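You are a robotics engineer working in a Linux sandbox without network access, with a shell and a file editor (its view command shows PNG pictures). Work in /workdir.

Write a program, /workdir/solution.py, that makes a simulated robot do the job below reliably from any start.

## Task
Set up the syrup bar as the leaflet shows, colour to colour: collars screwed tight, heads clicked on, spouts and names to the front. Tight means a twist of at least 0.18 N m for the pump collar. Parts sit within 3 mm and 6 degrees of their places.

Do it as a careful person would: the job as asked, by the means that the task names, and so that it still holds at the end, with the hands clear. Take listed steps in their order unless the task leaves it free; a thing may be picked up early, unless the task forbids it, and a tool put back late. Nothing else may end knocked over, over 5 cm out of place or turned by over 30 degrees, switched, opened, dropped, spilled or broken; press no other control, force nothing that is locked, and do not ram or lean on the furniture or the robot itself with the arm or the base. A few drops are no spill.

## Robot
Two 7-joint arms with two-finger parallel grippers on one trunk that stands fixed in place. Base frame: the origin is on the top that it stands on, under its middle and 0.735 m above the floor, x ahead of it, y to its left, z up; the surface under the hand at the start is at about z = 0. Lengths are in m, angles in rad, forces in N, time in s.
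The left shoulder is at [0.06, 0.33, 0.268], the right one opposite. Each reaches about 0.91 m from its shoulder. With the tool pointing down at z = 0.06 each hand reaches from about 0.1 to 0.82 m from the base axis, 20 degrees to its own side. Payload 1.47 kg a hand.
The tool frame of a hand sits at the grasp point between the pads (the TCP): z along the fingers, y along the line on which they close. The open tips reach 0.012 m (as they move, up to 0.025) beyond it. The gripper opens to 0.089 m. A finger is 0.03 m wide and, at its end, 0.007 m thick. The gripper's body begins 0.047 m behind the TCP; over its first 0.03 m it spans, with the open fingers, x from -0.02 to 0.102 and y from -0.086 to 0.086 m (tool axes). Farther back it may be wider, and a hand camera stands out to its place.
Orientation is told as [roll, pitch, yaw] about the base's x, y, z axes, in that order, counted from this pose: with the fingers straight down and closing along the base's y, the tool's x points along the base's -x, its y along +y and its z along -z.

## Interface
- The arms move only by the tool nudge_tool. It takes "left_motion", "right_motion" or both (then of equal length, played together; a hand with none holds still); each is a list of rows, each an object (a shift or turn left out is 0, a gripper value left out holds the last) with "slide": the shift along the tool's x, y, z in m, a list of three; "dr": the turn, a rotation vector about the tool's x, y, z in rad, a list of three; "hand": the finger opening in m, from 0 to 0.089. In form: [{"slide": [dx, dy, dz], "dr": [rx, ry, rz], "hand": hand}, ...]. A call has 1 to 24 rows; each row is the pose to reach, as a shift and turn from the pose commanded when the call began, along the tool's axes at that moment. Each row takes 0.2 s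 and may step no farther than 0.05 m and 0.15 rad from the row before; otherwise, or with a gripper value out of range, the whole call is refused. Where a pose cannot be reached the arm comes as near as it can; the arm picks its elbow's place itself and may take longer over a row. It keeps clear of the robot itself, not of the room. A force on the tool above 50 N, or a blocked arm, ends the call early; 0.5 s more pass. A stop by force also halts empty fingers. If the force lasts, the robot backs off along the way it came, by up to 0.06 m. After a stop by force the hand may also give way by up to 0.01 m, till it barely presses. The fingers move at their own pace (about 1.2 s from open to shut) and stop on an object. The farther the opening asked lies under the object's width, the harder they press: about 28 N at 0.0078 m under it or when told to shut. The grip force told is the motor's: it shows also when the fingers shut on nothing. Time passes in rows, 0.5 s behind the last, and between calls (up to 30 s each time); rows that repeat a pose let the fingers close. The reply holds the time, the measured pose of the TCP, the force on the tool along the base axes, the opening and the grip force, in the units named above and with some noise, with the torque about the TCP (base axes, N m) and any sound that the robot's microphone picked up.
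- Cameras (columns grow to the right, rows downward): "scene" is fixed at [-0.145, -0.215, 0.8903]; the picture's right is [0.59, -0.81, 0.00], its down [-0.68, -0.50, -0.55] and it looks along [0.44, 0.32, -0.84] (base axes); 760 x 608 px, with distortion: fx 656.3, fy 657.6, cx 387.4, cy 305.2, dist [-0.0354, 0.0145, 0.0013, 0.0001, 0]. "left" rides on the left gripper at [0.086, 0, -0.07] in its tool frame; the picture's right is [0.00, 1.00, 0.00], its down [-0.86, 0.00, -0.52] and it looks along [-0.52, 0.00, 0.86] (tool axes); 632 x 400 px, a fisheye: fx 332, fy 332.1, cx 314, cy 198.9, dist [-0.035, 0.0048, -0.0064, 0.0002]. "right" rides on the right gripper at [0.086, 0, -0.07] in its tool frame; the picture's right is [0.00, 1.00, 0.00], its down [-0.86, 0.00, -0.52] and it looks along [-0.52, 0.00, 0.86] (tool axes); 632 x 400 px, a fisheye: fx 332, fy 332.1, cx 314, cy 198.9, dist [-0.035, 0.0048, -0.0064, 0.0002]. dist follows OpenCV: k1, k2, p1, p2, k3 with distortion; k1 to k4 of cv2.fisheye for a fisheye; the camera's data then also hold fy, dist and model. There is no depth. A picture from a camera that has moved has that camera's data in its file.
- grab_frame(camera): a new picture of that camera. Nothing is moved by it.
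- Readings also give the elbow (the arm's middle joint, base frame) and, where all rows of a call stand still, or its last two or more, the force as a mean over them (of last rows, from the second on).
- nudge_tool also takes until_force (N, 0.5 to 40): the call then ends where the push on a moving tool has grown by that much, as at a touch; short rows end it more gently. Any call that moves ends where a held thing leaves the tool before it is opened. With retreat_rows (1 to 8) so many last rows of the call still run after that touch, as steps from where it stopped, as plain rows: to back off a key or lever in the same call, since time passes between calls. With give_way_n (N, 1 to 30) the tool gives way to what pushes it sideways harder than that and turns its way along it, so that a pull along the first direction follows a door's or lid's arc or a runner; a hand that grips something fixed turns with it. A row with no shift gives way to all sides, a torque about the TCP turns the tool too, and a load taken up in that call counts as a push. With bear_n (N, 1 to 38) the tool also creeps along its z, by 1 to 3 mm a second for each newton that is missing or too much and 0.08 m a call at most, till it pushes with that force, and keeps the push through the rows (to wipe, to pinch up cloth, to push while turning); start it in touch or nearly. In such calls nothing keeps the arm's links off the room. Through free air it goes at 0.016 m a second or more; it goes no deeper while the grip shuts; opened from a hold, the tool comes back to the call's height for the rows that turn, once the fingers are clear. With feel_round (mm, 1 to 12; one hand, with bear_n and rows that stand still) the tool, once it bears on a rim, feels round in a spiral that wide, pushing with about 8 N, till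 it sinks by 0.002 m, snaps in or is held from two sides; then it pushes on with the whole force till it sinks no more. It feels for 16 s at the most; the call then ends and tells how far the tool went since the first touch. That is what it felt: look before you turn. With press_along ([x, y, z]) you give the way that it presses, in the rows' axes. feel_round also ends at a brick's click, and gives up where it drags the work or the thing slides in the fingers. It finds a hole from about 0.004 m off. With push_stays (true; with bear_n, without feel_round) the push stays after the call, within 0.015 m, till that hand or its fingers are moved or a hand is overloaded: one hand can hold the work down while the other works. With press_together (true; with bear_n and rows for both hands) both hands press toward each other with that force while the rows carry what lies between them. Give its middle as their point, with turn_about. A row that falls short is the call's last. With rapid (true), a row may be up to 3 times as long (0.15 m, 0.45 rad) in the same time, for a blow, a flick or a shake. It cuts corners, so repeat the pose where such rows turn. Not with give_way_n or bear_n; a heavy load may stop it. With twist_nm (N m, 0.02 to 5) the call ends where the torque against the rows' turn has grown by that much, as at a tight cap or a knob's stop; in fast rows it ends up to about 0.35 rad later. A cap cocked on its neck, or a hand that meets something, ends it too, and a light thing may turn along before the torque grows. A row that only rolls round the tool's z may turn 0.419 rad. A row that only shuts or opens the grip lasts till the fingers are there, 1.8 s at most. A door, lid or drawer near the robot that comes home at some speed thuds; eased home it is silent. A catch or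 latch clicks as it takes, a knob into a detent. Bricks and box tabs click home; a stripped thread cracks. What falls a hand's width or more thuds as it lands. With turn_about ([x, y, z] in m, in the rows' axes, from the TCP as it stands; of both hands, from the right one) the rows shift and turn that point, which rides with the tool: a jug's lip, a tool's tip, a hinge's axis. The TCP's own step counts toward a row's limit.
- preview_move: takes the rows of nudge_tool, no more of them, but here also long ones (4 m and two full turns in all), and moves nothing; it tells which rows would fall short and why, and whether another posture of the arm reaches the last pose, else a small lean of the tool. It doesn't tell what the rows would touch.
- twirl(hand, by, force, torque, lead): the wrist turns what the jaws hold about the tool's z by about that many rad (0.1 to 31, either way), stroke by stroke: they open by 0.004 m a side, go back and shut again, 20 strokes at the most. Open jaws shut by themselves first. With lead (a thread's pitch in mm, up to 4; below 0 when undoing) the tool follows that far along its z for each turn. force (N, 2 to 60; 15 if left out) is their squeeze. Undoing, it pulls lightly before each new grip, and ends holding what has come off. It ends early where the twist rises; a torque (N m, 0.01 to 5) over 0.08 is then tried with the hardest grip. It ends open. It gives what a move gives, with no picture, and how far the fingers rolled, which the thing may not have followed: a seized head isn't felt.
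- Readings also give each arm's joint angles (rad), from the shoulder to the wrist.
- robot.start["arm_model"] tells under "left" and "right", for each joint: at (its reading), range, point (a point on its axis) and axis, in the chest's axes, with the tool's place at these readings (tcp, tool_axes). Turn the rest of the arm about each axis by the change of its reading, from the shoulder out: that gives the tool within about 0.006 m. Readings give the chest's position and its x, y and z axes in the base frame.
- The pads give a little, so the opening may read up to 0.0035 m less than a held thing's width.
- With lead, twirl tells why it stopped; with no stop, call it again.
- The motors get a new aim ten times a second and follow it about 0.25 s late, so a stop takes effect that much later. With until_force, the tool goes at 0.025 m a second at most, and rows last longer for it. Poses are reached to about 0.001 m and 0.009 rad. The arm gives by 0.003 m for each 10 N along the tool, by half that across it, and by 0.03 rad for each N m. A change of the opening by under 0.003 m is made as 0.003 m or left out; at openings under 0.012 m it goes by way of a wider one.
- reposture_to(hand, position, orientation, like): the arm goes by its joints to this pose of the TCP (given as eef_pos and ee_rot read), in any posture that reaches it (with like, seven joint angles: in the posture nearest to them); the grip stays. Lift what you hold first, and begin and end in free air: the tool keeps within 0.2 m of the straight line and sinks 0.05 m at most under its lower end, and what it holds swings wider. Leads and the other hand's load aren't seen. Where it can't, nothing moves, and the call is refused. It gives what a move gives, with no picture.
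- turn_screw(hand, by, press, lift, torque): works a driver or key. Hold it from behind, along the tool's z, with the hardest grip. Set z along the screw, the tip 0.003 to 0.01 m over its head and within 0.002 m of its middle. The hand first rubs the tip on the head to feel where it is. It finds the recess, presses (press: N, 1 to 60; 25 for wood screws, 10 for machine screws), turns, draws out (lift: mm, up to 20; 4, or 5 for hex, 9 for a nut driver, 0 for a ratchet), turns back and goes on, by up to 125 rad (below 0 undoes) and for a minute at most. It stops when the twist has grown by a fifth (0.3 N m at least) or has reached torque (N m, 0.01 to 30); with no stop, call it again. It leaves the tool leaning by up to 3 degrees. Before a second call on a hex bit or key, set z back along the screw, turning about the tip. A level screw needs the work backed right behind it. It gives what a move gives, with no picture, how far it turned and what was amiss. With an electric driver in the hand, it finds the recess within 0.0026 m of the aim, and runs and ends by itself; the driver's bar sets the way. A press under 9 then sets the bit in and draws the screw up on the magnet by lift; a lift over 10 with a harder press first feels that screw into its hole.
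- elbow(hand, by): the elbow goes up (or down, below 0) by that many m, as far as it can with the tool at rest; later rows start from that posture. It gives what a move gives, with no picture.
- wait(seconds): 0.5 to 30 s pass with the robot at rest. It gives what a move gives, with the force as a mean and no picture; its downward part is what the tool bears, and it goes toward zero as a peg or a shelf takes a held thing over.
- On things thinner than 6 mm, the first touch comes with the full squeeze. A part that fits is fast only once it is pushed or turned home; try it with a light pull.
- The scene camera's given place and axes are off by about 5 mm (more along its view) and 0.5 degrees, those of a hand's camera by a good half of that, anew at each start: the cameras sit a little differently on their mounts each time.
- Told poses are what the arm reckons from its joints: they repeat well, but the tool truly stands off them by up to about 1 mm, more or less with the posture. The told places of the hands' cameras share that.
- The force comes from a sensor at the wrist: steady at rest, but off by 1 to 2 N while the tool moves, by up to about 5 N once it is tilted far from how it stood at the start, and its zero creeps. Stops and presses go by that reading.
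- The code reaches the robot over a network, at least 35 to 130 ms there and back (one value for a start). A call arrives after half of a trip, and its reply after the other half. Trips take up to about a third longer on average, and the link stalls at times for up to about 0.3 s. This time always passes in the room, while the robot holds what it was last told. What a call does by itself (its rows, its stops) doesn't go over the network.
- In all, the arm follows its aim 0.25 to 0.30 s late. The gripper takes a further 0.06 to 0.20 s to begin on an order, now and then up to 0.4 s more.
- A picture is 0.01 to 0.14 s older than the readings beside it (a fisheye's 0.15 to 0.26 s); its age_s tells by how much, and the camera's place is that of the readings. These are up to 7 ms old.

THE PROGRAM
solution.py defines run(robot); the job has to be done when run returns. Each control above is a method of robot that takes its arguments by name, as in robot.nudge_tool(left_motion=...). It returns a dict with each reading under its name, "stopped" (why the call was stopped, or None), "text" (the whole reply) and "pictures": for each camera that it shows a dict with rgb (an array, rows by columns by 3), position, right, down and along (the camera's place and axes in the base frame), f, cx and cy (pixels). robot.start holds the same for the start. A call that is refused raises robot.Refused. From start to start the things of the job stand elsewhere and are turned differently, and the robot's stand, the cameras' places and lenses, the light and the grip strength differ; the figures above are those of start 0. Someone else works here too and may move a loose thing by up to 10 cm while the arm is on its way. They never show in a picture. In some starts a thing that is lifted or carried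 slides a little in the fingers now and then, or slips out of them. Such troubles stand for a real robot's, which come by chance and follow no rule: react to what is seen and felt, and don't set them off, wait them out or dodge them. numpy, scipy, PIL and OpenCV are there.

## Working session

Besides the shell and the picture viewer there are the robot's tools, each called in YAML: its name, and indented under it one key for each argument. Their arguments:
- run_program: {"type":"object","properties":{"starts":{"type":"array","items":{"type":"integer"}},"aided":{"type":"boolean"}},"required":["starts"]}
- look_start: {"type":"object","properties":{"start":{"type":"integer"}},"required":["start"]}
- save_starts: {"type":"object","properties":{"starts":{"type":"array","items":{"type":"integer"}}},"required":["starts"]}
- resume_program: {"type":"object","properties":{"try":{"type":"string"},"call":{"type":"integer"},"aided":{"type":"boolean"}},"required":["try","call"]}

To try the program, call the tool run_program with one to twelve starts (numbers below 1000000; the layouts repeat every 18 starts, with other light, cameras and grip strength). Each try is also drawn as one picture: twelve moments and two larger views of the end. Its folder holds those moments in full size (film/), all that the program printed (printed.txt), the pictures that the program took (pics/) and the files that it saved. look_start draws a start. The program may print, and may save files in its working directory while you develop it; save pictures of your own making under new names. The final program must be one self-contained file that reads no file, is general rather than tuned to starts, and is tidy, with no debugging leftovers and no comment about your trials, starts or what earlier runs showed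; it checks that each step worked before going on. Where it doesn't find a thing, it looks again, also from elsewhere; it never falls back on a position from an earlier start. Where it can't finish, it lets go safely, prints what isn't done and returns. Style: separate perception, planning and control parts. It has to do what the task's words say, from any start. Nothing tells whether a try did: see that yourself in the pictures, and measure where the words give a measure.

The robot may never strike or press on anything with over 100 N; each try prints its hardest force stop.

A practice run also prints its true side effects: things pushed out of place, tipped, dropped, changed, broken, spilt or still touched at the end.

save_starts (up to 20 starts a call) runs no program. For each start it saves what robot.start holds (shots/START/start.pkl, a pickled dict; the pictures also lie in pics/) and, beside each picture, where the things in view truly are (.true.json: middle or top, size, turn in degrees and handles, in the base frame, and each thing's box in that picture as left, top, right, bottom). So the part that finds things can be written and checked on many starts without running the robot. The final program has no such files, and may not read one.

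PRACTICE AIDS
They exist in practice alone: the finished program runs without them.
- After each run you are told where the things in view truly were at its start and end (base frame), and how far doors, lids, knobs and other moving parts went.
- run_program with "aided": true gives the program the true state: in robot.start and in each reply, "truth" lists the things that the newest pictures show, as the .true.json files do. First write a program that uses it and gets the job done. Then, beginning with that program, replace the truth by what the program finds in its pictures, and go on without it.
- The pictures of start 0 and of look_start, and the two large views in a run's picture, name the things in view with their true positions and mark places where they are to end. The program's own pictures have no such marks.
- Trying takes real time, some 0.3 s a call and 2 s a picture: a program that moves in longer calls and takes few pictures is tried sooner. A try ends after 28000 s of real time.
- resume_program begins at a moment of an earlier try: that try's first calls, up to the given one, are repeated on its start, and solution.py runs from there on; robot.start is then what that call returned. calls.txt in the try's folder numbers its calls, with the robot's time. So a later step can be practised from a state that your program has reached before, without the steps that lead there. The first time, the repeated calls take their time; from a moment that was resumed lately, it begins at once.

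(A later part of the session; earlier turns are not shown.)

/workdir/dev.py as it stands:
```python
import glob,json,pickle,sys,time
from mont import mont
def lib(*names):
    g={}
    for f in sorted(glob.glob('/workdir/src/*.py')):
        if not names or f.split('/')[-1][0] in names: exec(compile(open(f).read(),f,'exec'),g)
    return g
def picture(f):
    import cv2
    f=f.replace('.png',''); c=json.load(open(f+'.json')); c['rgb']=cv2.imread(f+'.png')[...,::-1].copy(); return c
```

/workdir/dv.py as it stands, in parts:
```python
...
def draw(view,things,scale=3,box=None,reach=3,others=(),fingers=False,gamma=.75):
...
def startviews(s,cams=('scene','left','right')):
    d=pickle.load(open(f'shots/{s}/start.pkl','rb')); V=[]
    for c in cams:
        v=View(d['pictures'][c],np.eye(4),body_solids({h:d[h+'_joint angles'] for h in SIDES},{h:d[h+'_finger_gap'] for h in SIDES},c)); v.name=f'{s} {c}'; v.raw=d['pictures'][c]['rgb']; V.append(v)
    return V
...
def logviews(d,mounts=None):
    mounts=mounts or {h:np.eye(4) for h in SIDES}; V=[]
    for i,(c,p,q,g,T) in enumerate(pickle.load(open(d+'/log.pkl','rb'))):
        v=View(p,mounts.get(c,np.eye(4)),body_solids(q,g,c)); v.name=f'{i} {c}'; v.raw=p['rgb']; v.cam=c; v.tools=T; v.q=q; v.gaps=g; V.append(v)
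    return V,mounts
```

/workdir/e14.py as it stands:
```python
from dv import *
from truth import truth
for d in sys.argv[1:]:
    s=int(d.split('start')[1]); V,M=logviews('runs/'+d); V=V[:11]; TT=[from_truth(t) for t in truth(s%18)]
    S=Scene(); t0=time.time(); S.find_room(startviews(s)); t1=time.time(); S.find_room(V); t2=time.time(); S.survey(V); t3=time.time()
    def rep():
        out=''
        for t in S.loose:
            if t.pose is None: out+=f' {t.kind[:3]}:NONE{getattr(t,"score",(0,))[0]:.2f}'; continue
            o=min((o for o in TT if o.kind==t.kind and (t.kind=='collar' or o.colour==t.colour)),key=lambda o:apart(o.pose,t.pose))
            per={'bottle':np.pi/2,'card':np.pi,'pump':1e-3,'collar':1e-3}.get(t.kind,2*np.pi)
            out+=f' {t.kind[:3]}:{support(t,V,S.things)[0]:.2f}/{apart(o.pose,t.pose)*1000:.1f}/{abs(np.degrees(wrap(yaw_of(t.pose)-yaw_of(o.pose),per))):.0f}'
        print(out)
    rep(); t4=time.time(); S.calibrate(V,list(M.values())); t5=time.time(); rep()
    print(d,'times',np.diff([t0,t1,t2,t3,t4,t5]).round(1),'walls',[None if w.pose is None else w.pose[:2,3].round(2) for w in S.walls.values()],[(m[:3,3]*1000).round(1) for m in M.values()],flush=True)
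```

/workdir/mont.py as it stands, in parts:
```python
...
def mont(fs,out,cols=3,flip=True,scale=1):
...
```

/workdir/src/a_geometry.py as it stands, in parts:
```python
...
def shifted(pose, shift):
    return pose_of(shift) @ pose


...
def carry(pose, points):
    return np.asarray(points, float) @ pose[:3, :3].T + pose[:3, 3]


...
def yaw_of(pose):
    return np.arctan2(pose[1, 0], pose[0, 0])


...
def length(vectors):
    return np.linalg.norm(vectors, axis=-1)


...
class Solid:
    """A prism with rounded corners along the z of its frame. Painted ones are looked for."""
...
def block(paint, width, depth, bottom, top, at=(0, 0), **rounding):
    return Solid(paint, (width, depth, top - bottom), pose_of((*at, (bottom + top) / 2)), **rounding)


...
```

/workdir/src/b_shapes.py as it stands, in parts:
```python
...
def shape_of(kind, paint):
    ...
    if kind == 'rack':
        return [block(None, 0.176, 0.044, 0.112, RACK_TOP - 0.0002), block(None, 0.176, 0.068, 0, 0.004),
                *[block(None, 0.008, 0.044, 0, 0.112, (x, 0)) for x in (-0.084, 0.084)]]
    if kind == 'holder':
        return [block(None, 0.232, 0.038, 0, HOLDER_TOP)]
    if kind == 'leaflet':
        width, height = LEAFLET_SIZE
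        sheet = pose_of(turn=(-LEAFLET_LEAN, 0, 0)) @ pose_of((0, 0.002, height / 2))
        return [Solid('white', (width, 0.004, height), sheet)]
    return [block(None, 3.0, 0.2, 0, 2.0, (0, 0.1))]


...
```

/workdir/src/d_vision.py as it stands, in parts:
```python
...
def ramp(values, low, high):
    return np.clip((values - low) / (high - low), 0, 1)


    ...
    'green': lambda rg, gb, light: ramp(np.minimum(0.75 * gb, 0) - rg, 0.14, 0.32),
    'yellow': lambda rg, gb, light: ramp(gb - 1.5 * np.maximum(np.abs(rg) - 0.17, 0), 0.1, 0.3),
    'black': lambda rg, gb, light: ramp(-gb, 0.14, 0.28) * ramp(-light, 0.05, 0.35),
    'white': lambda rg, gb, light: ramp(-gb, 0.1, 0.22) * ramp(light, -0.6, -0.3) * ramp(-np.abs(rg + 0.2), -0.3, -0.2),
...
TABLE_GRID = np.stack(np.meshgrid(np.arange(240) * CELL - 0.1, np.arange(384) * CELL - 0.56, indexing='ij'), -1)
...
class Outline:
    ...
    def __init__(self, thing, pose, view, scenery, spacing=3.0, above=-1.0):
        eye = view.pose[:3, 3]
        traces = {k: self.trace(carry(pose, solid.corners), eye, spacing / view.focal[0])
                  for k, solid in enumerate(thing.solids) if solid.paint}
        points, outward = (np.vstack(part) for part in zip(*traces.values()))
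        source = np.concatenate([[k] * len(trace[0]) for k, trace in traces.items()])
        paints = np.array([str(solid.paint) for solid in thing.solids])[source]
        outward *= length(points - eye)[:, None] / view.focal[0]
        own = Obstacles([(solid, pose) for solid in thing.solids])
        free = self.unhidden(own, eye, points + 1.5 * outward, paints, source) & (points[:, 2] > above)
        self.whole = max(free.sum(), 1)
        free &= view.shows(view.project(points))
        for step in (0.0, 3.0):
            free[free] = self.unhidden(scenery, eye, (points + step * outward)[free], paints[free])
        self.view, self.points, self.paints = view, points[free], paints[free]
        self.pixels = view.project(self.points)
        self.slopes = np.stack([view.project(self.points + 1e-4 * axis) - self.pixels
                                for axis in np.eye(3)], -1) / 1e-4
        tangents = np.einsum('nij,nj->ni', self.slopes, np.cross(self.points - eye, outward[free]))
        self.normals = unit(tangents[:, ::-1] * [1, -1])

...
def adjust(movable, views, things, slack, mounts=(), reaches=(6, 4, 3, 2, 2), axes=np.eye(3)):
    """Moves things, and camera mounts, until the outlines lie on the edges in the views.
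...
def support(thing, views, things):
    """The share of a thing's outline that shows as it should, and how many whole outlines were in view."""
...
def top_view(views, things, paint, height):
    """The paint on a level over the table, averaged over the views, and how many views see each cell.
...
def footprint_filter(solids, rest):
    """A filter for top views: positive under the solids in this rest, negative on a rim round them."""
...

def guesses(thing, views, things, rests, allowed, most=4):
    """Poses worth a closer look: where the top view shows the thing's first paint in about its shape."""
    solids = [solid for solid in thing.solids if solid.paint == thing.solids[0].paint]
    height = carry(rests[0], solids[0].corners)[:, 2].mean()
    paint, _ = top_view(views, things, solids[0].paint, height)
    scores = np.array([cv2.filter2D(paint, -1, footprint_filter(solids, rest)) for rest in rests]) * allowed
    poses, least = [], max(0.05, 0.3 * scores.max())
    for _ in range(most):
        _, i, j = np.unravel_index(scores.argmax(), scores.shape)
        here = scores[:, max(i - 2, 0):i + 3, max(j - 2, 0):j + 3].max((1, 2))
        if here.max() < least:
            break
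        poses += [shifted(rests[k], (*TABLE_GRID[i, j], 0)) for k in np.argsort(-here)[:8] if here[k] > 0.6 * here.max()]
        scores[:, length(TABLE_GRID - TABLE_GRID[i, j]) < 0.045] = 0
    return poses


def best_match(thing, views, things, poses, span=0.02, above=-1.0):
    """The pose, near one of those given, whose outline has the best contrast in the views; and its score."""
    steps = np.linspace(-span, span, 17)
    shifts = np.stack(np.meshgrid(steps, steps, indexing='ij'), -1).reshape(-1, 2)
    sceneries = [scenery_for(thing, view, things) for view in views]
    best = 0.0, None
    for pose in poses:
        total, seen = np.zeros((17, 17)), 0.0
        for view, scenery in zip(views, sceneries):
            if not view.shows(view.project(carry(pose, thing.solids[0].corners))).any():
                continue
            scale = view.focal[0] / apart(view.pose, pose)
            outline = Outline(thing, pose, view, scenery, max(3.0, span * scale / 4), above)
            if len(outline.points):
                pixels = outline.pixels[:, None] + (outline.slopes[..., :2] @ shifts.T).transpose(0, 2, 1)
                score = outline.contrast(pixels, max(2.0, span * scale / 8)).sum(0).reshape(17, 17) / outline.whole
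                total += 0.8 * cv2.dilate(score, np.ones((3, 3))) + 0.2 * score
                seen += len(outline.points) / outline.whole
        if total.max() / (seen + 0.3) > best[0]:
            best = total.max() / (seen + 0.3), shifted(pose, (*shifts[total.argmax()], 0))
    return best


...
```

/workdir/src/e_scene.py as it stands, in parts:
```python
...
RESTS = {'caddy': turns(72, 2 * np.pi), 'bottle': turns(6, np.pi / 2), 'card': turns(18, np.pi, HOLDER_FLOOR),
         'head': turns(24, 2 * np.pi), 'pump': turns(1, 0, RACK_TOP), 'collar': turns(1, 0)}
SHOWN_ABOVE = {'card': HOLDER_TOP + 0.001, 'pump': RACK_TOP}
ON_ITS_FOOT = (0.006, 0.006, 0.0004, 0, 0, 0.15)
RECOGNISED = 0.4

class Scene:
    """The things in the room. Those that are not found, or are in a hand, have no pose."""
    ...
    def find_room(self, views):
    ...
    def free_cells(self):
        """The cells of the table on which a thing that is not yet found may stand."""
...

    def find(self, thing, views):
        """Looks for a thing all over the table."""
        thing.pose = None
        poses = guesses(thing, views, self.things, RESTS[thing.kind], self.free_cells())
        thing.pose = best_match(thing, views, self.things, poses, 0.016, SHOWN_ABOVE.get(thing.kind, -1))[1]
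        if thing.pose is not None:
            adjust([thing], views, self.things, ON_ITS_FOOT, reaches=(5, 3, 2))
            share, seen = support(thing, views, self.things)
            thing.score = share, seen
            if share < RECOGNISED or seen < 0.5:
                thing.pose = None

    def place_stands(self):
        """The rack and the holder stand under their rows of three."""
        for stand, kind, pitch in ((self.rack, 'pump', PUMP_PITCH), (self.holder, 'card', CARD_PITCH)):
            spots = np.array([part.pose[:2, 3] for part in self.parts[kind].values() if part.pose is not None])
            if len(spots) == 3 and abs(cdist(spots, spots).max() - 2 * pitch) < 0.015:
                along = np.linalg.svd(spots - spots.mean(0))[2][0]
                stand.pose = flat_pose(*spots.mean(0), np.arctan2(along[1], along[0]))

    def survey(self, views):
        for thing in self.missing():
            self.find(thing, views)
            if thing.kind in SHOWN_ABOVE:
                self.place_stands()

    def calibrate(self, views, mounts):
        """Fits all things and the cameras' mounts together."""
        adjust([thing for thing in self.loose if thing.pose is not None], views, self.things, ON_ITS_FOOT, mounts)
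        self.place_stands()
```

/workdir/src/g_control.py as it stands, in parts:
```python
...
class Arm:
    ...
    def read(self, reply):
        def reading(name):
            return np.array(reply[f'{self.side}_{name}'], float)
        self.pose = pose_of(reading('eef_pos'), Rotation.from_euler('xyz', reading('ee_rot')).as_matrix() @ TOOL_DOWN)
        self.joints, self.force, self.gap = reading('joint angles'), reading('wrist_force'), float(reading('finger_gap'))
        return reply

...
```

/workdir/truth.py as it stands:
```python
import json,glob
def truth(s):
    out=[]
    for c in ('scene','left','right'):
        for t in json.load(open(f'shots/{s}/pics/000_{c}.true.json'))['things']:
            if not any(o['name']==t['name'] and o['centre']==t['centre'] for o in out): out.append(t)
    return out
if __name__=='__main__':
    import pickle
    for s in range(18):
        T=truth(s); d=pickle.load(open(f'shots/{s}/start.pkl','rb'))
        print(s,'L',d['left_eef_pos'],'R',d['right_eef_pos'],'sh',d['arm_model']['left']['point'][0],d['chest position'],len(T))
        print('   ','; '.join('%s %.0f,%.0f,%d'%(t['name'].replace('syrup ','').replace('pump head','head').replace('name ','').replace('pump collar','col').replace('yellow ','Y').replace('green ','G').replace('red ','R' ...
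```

View /workdir/v/a.png

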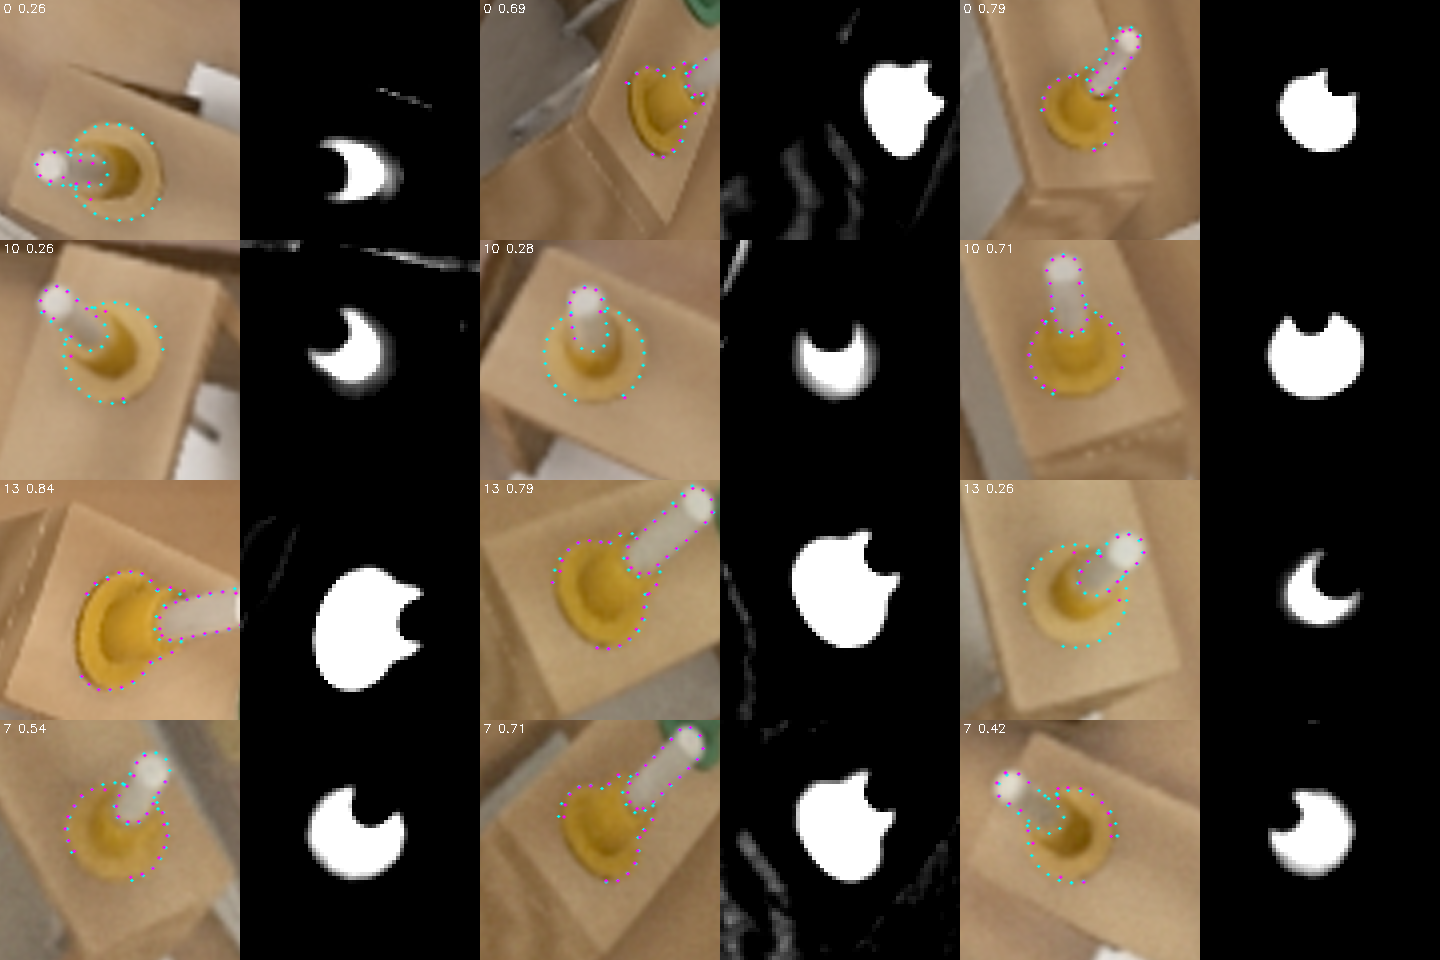

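```bash
cd /workdir; python3 - <<'E'
p='src/d_vision.py'; s=open(p).read()
s=s.replace("""    'yellow': lambda rg, gb, light: ramp(gb - 1.5 * np.maximum(np.abs(rg) - 0.17, 0), 0.1, 0.3),
    'black': lambda rg, gb, light: ramp(-gb, 0.14, 0.28) * ramp(-light, 0.05, 0.35),""",
"""    'yellow': lambda rg, gb, light: np.interp(gb - 1.5 * np.maximum(np.abs(rg) - 0.17, 0), (-0.2, 0.1, 0.3), (-0.6, 0, 1)),
    'black': lambda rg, gb, light: ramp(-gb, 0.14, 0.28) * ramp(-light, 0.05, 0.35) * ramp(-rg, -0.05, 0.08),""")
open(p,'w').write(s)
p='src/b_shapes.py'; s=open(p).read()
s=s.replace("return [block(None, 3.0, 0.2, 0, 2.0, (0, 0.1))]","return [block(None, 4.0, 1.0, 0, 2.0, (0, 0.5))]")
open(p,'w').write(s)
p='src/e_scene.py'; s=open(p).read()
s=s.replace("RECOGNISED = 0.4","RECOGNISED = 0.33      # this share of an outline has to show")
s=s.replace("    def find(self, thing, views):","    def find(self, thing, views, least=RECOGNISED):").replace("if share < RECOGNISED or","if share < least or")
a=s.index("    def survey"); 
s=s[:a]+'''    def survey(self, views, mounts):
        """Finds what is missing, then fits all things and the cameras' mounts together; twice over."""
        for least in (0.7 * RECOGNISED, RECOGNISED):
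            for thing in self.loose:
                if thing.pose is None or support(thing, views, self.things)[0] < 0.5:
                    self.find(thing, views, least)
            adjust([thing for thing in self.loose if thing.pose is not None], views, self.things, ON_ITS_FOOT, mounts)
            self.place_stands()
'''
open(p,'w').write(s)
s=open('e14.py').read()
s=s.replace("S.survey(V); t3","S.survey(V,list(M.values())); t3").replace("rep(); t4=time.time(); S.calibrate(V,list(M.values())); t5=time.time(); rep()","rep()").replace("t3,t4,t5]","t3]")
open('e14.py','w').write(s)
E
cat > /tmp/r14.sh <<'E'
cd /workdir; export OMP_NUM_THREADS=1 OPENBLAS_NUM_THREADS=1; (python3 e14.py 012_start0 014_start4 014_start7 > /tmp/a.txt 2>&1 &  python3 e14.py 014_start10 014_start13 > /tmp/b.txt 2>&1; wait); cat /tmp/a.txt /tmp/b.txt
E
bash /tmp/r14.sh
```

```text
 cad:NONE0.15 bot:0.79/1.3/0 bot:0.88/2.0/1 bot:0.73/1.5/1 car:0.69/0.9/0 car:0.76/727.1/4 car:0.60/0.8/0 hea:0.82/1.1/0 hea:0.88/0.5/0 hea:0.87/0.9/0 pum:0.63/1.1/0 pum:0.92/1.0/0 pum:0.92/1.0/0 col:0.54/0.7/0 col:0.54/0.8/0 col:0.50/0.8/0
012_start0 times [ 1.9  0.8 12.6] walls [array([ 0.72, -0.06]), array([0.07, 0.78]), None] [array([ 0.5,  1.5, -2.3]), array([-1.9,  1.5, -1. ])]
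 cad:0.70/1.0/0 bot:0.72/0.9/1 bot:0.74/1.6/5 bot:0.71/0.3/0 car:0.71/1.7/1 car:0.63/1.4/1 car:0.68/2.0/1 hea:0.72/0.9/0 hea:0.82/0.9/1 hea:0.82/1.8/1 pum:0.56/0.3/0 pum:0.86/0.6/0 pum:0.84/0.8/0 col:0.51/1.1/0 col:0.50/0.7/0 col:0.49/0.6/0
014_start4 times [ 1.9  0.8 13.9] walls [array([ 0.73, -0.05]), array([0.07, 0.77]), None] [array([-1.2,  0.8, -4.9]), array([ 1.6, -0.6, -4.6])]
 cad:0.70/0.6/0 bot:0.69/1.5/1 bot:0.77/1.5/1 bot:0.75/1.9/0 car:0.80/0.5/0 car:0.70/1.0/1 car:0.71/0.1/0 hea:0.76/0.8/0 hea:0.78/0.7/1 hea:0.85/1.1/0 pum:0.62/1.1/0 pum:0.84/0.9/0 pum:0.86/1.4/0 col:0.55/0.9/0 col:0.54/0.8/0 col:0.45/1.4/0
014_start7 times [ 1.9  0.8 11.6] walls [array([ 0.68, -0.02]), array([0.05, 0.77]), None] [array([-1.2,  4.6, -1.9]), array([0. , 0.5, 4.2])]
 cad:NONE0.19 bot:0.73/0.5/0 bot:0.86/1.7/1 bot:0.72/0.2/1 car:0.65/0.8/0 car:NONE0.85 car:0.61/0.4/0 hea:0.75/0.4/0 hea:0.86/0.8/0 hea:0.89/0.6/0 pum:0.59/0.6/0 pum:0.86/0.4/0 pum:0.90/0.3/0 col:0.52/0.6/0 col:0.56/0.6/0 col:0.52/0.6/0
014_start10 times [ 1.9  0.8 12.6] walls [array([0.75, 0.03]), array([-0.01,  0.8 ]), None] [array([-1.2,  5.5,  0.2]), array([-1.8,  1.2,  2.7])]
 cad:NONE0.09 bot:0.78/0.5/1 bot:0.80/1.0/0 bot:0.68/0.4/0 car:0.70/1.4/0 car:0.59/1.4/0 car:0.58/1.0/0 hea:0.73/1.0/0 hea:0.84/0.9/0 hea:0.86/1.1/1 pum:0.58/0.5/0 pum:0.78/0.5/0 pum:0.80/0.5/0 col:0.43/1.6/0 col:0.50/1.0/0 col:0.44/1.0/0
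014_start13 times [ 1.8  0.8 13.6] walls [array([ 0.71, -0.02]), array([0.02, 0.66]), None] [array([-2.5,  0.8, -3.6]), array([0.5, 1.2, 1. ])]
```

```bash
cd /workdir; cat > e17.py <<'E'
from dv import *
from truth import truth
ims=[]
for d in sys.argv[1:]:
    s=int(d.split('start')[1]); V,M=logviews('runs/'+d); V=V[:11]; S=Scene(); S.find_room(startviews(s)); S.find_room(V)
    for t in (S.caddy,S.parts['card']['red']):
        if t.kind=='card': S.find(S.parts['bottle']['red'],V,.2)
        G=guesses(t,V,S.things,RESTS[t.kind],S.free_cells()); seen={}
        for g in G: seen.setdefault(tuple(g[:2,3].round(2).tolist()),[]).append(g)
        for k,gs in seen.items(): sc,p=best_match(t,V,S.things,gs,.016,SHOWN_ABOVE.get(t.kind,-1)); print(d,t,k,[round(np.degrees(yaw_of(g))) for g in gs],round(sc,2))
    im=cv2.cvtColor((top_view(V,S.things[-6:],'white',.0135)[0]*255).astype(np.uint8),8); im[...,2]|=(~S.free_cells()*80).astype(np.uint8); ims.append(im[::-1,::-1])
mont(ims,'v/a.png',2,False,1.5)
E
python3 e17.py 012_start0 014_start10
```

```text
012_start0 caddy (0.62, -0.02) [-150, -160, -155, -145, -165, -170, -175, 180] 0.12
012_start0 caddy (0.6, -0.07) [20, 25, 15, 30, 10, 5, 35, -5] 0.13
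012_start0 caddy (0.67, -0.03) [30, 35, 25, 20, 175, 180, 40, 170] 0.11
012_start0 caddy (0.5, 0.39) [90, 85, 95, 80, 100, 75, 105, 70] 0.12
012_start0 red card (0.22, 0.53) [90, 80] 0.82
012_start0 red card (0.44, -0.16) [90, 100, 80] 0.68
012_start0 red card (0.35, 0.07) [120, 130, 110, 140, 150, 100, 160, 60] 0.29
012_start0 red card (0.28, 0.52) [90, 100, 80] 0.57
014_start10 caddy (0.61, 0.01) [-150, -140, -160, -165, -145, -170, -155, -175] 0.13
014_start10 caddy (0.7, 0.03) [40, 30, 35, 45, -175, 180, 175, -170] 0.11
014_start10 caddy (0.65, -0.0) [40, 35, 30, 45, 20, 25, 50, 15] 0.06
014_start10 caddy (0.62, 0.78) [-5, -10, 0, 5, -15, 10, 15, -20] 0.13
014_start10 red card (0.47, -0.17) [90, 100, 80, 110] 0.67
014_start10 red card (0.18, 0.67) [140, 150, 130, 160] 0.76
014_start10 red card (0.36, 0.08) [30, 20, 40, 10, 0, 60, 50, 120] 0.24
014_start10 red card (0.12, 0.72) [90, 100] 0.4
```

```bash
cd /workdir; python3 - <<'E'
p='src/d_vision.py'; s=open(p).read()
s=s.replace("ramp(-light, 0.05, 0.35) * ramp(-rg","ramp(-light, -0.2, 0.15) * ramp(-rg")
s=s.replace("for step in (0.0, 3.0):","for step in (0.0, 3.0, -3.0):")
a=s.index("def guesses"); b=s.index("def best_match")
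s=s[:a]+'''def guesses(thing, views, things, rests, allowed, most=5):
    """Yields poses for each spot at which the top view shows the thing's first paint in about its shape."""
    solids = [solid for solid in thing.solids if solid.paint == thing.solids[0].paint]
    paint, count = top_view(views, things, solids[0].paint, carry(rests[0], solids[0].corners)[:, 2].mean())
    paint *= count / (count + 1)
    scores = np.array([cv2.filter2D(paint, -1, footprint_filter(solids, rest)) for rest in rests]) * allowed
    least = max(0.04, 0.3 * scores.max())
    for _ in range(most):
        _, i, j = np.unravel_index(scores.argmax(), scores.shape)
        here = scores[:, max(i - 2, 0):i + 3, max(j - 2, 0):j + 3].max((1, 2))
        if here.max() < least:
            return
        yield [shifted(rests[k], (*TABLE_GRID[i, j], 0)) for k in np.argsort(-here)[:8] if here[k] > 0.6 * here.max()]
        scores[:, length(TABLE_GRID - TABLE_GRID[i, j]) < 0.045] = 0


'''+s[b:]
open(p,'w').write(s)
p='src/b_shapes.py'; s=open(p).read()
s=s.replace("return [Solid('white', (width, 0.004, height), sheet)]","return [Solid('white', (width, 0.004, height), sheet), block(None, width, 0.2, 0, 0.02, (0, 0.12))]")
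open(p,'w').write(s)
p='src/e_scene.py'; s=open(p).read()
a=s.index("    def find(self"); b=s.index("    def place_stands")
s=s[:a]+'''    def find(self, thing, views, least=RECOGNISED):
        """Looks for a thing all over the table."""
        thing.pose, best = None, (0.0, None)
        for poses in list(guesses(thing, views, self.things, RESTS[thing.kind], self.free_cells())):
            thing.pose = best_match(thing, views, self.things, poses, 0.016, SHOWN_ABOVE.get(thing.kind, -1))[1]
            if thing.pose is not None:
                adjust([thing], views, self.things, ON_ITS_FOOT, reaches=(5, 3, 2))
                share, seen = support(thing, views, self.things)
                thing.score = share, seen
                if share > least and seen > 0.5 and share * seen / (seen + 1) > best[0]:
                    best = share * seen / (seen + 1), thing.pose
        thing.pose = best[1]

'''+s[b:]
open(p,'w').write(s)
E
bash /tmp/r14.sh; python3 - <<'E'
from dv import *
ims=[]
for d in ('012_start0','014_start10'):
    s=int(d.split('start')[1]); V,M=logviews('runs/'+d); V=V[:11]; S=Scene(); S.find_room(startviews(s)); S.find_room(V)
    ims+=[draw(v,[S.leaflet],1) for v in (startviews(s)[1],V[5 if s==0 else 3],V[9 if s==0 else 8])]
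mont(ims,'v/a.png',3,False,.9)
E
```

```text
 cad:0.70/1.3/0 bot:0.81/1.3/0 bot:0.88/2.0/1 bot:0.72/1.6/1 car:0.80/0.9/1 car:0.77/1.0/0 car:0.71/0.8/1 hea:0.83/1.1/0 hea:0.88/0.6/0 hea:0.86/0.9/0 pum:0.62/1.1/0 pum:0.93/1.1/0 pum:0.93/1.1/0 col:0.54/0.8/0 col:0.54/0.8/0 col:0.50/0.8/0
012_start0 times [ 2.4  0.9 19.6] walls [array([ 0.72, -0.06]), array([0.07, 0.78]), None] [array([ 0.5,  1.4, -2.1]), array([-1.7,  1.7, -0.9])]
 cad:0.70/1.0/0 bot:0.74/0.9/1 bot:0.75/1.8/6 bot:0.72/0.4/0 car:0.72/1.5/1 car:0.63/1.1/0 car:0.68/1.9/1 hea:0.72/0.8/0 hea:0.82/0.9/1 hea:0.82/1.8/1 pum:0.56/0.3/0 pum:0.86/0.5/0 pum:0.84/0.8/0 col:0.52/1.1/0 col:0.49/0.6/0 col:0.50/0.7/0
014_start4 times [ 2.1  0.8 18.4] walls [array([ 0.73, -0.05]), array([0.07, 0.77]), None] [array([-1.2,  0.8, -4.8]), array([ 1.7, -0.6, -4.5])]
 cad:0.70/0.6/0 bot:0.69/1.6/1 bot:0.77/1.5/1 bot:0.75/1.9/0 car:0.80/0.5/0 car:0.70/1.0/1 car:0.70/0.1/0 hea:0.76/0.8/0 hea:0.78/0.7/1 hea:0.85/1.1/0 pum:0.62/1.1/0 pum:0.85/0.9/0 pum:0.88/1.4/0 col:0.54/0.8/0 col:0.56/0.8/0 col:0.48/1.4/0
014_start7 times [ 2.2  0.9 18.2] walls [array([ 0.68, -0.02]), array([0.05, 0.77]), None] [array([-1.2,  4.6, -1.9]), array([0. , 0.5, 4.2])]
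 cad:0.66/0.1/0 bot:0.73/0.4/0 bot:0.86/1.6/1 bot:0.72/0.3/1 car:0.72/0.6/0 car:0.67/0.2/0 car:0.72/0.3/0 hea:0.75/0.5/0 hea:0.86/0.8/0 hea:0.89/0.6/0 pum:0.59/0.6/0 pum:0.86/0.4/0 pum:0.90/0.2/0 col:0.52/0.7/0 col:0.56/0.7/0 col:0.55/0.6/0
014_start10 times [ 2.3  0.9 17.4] walls [array([0.75, 0.03]), array([-0.01,  0.8 ]), None] [array([-1.2,  5.5,  0.4]), array([-1.5,  1.2,  2.7])]
 cad:0.74/0.9/0 bot:0.78/0.7/0 bot:0.81/0.8/0 bot:0.68/0.5/0 car:0.70/1.4/0 car:0.59/1.3/0 car:0.58/1.0/0 hea:0.73/1.1/0 hea:0.84/1.0/0 hea:0.87/1.2/1 pum:0.59/0.6/0 pum:0.78/0.5/0 pum:0.80/0.5/0 col:0.50/1.1/0 col:0.44/1.1/0 col:0.43/1.7/0
014_start13 times [ 2.2  0.8 18.9] walls [array([ 0.71, -0.02]), array([0.02, 0.66]), None] [array([-2.6,  0.9, -3.4]), array([0.6, 1.3, 1.3])]
```

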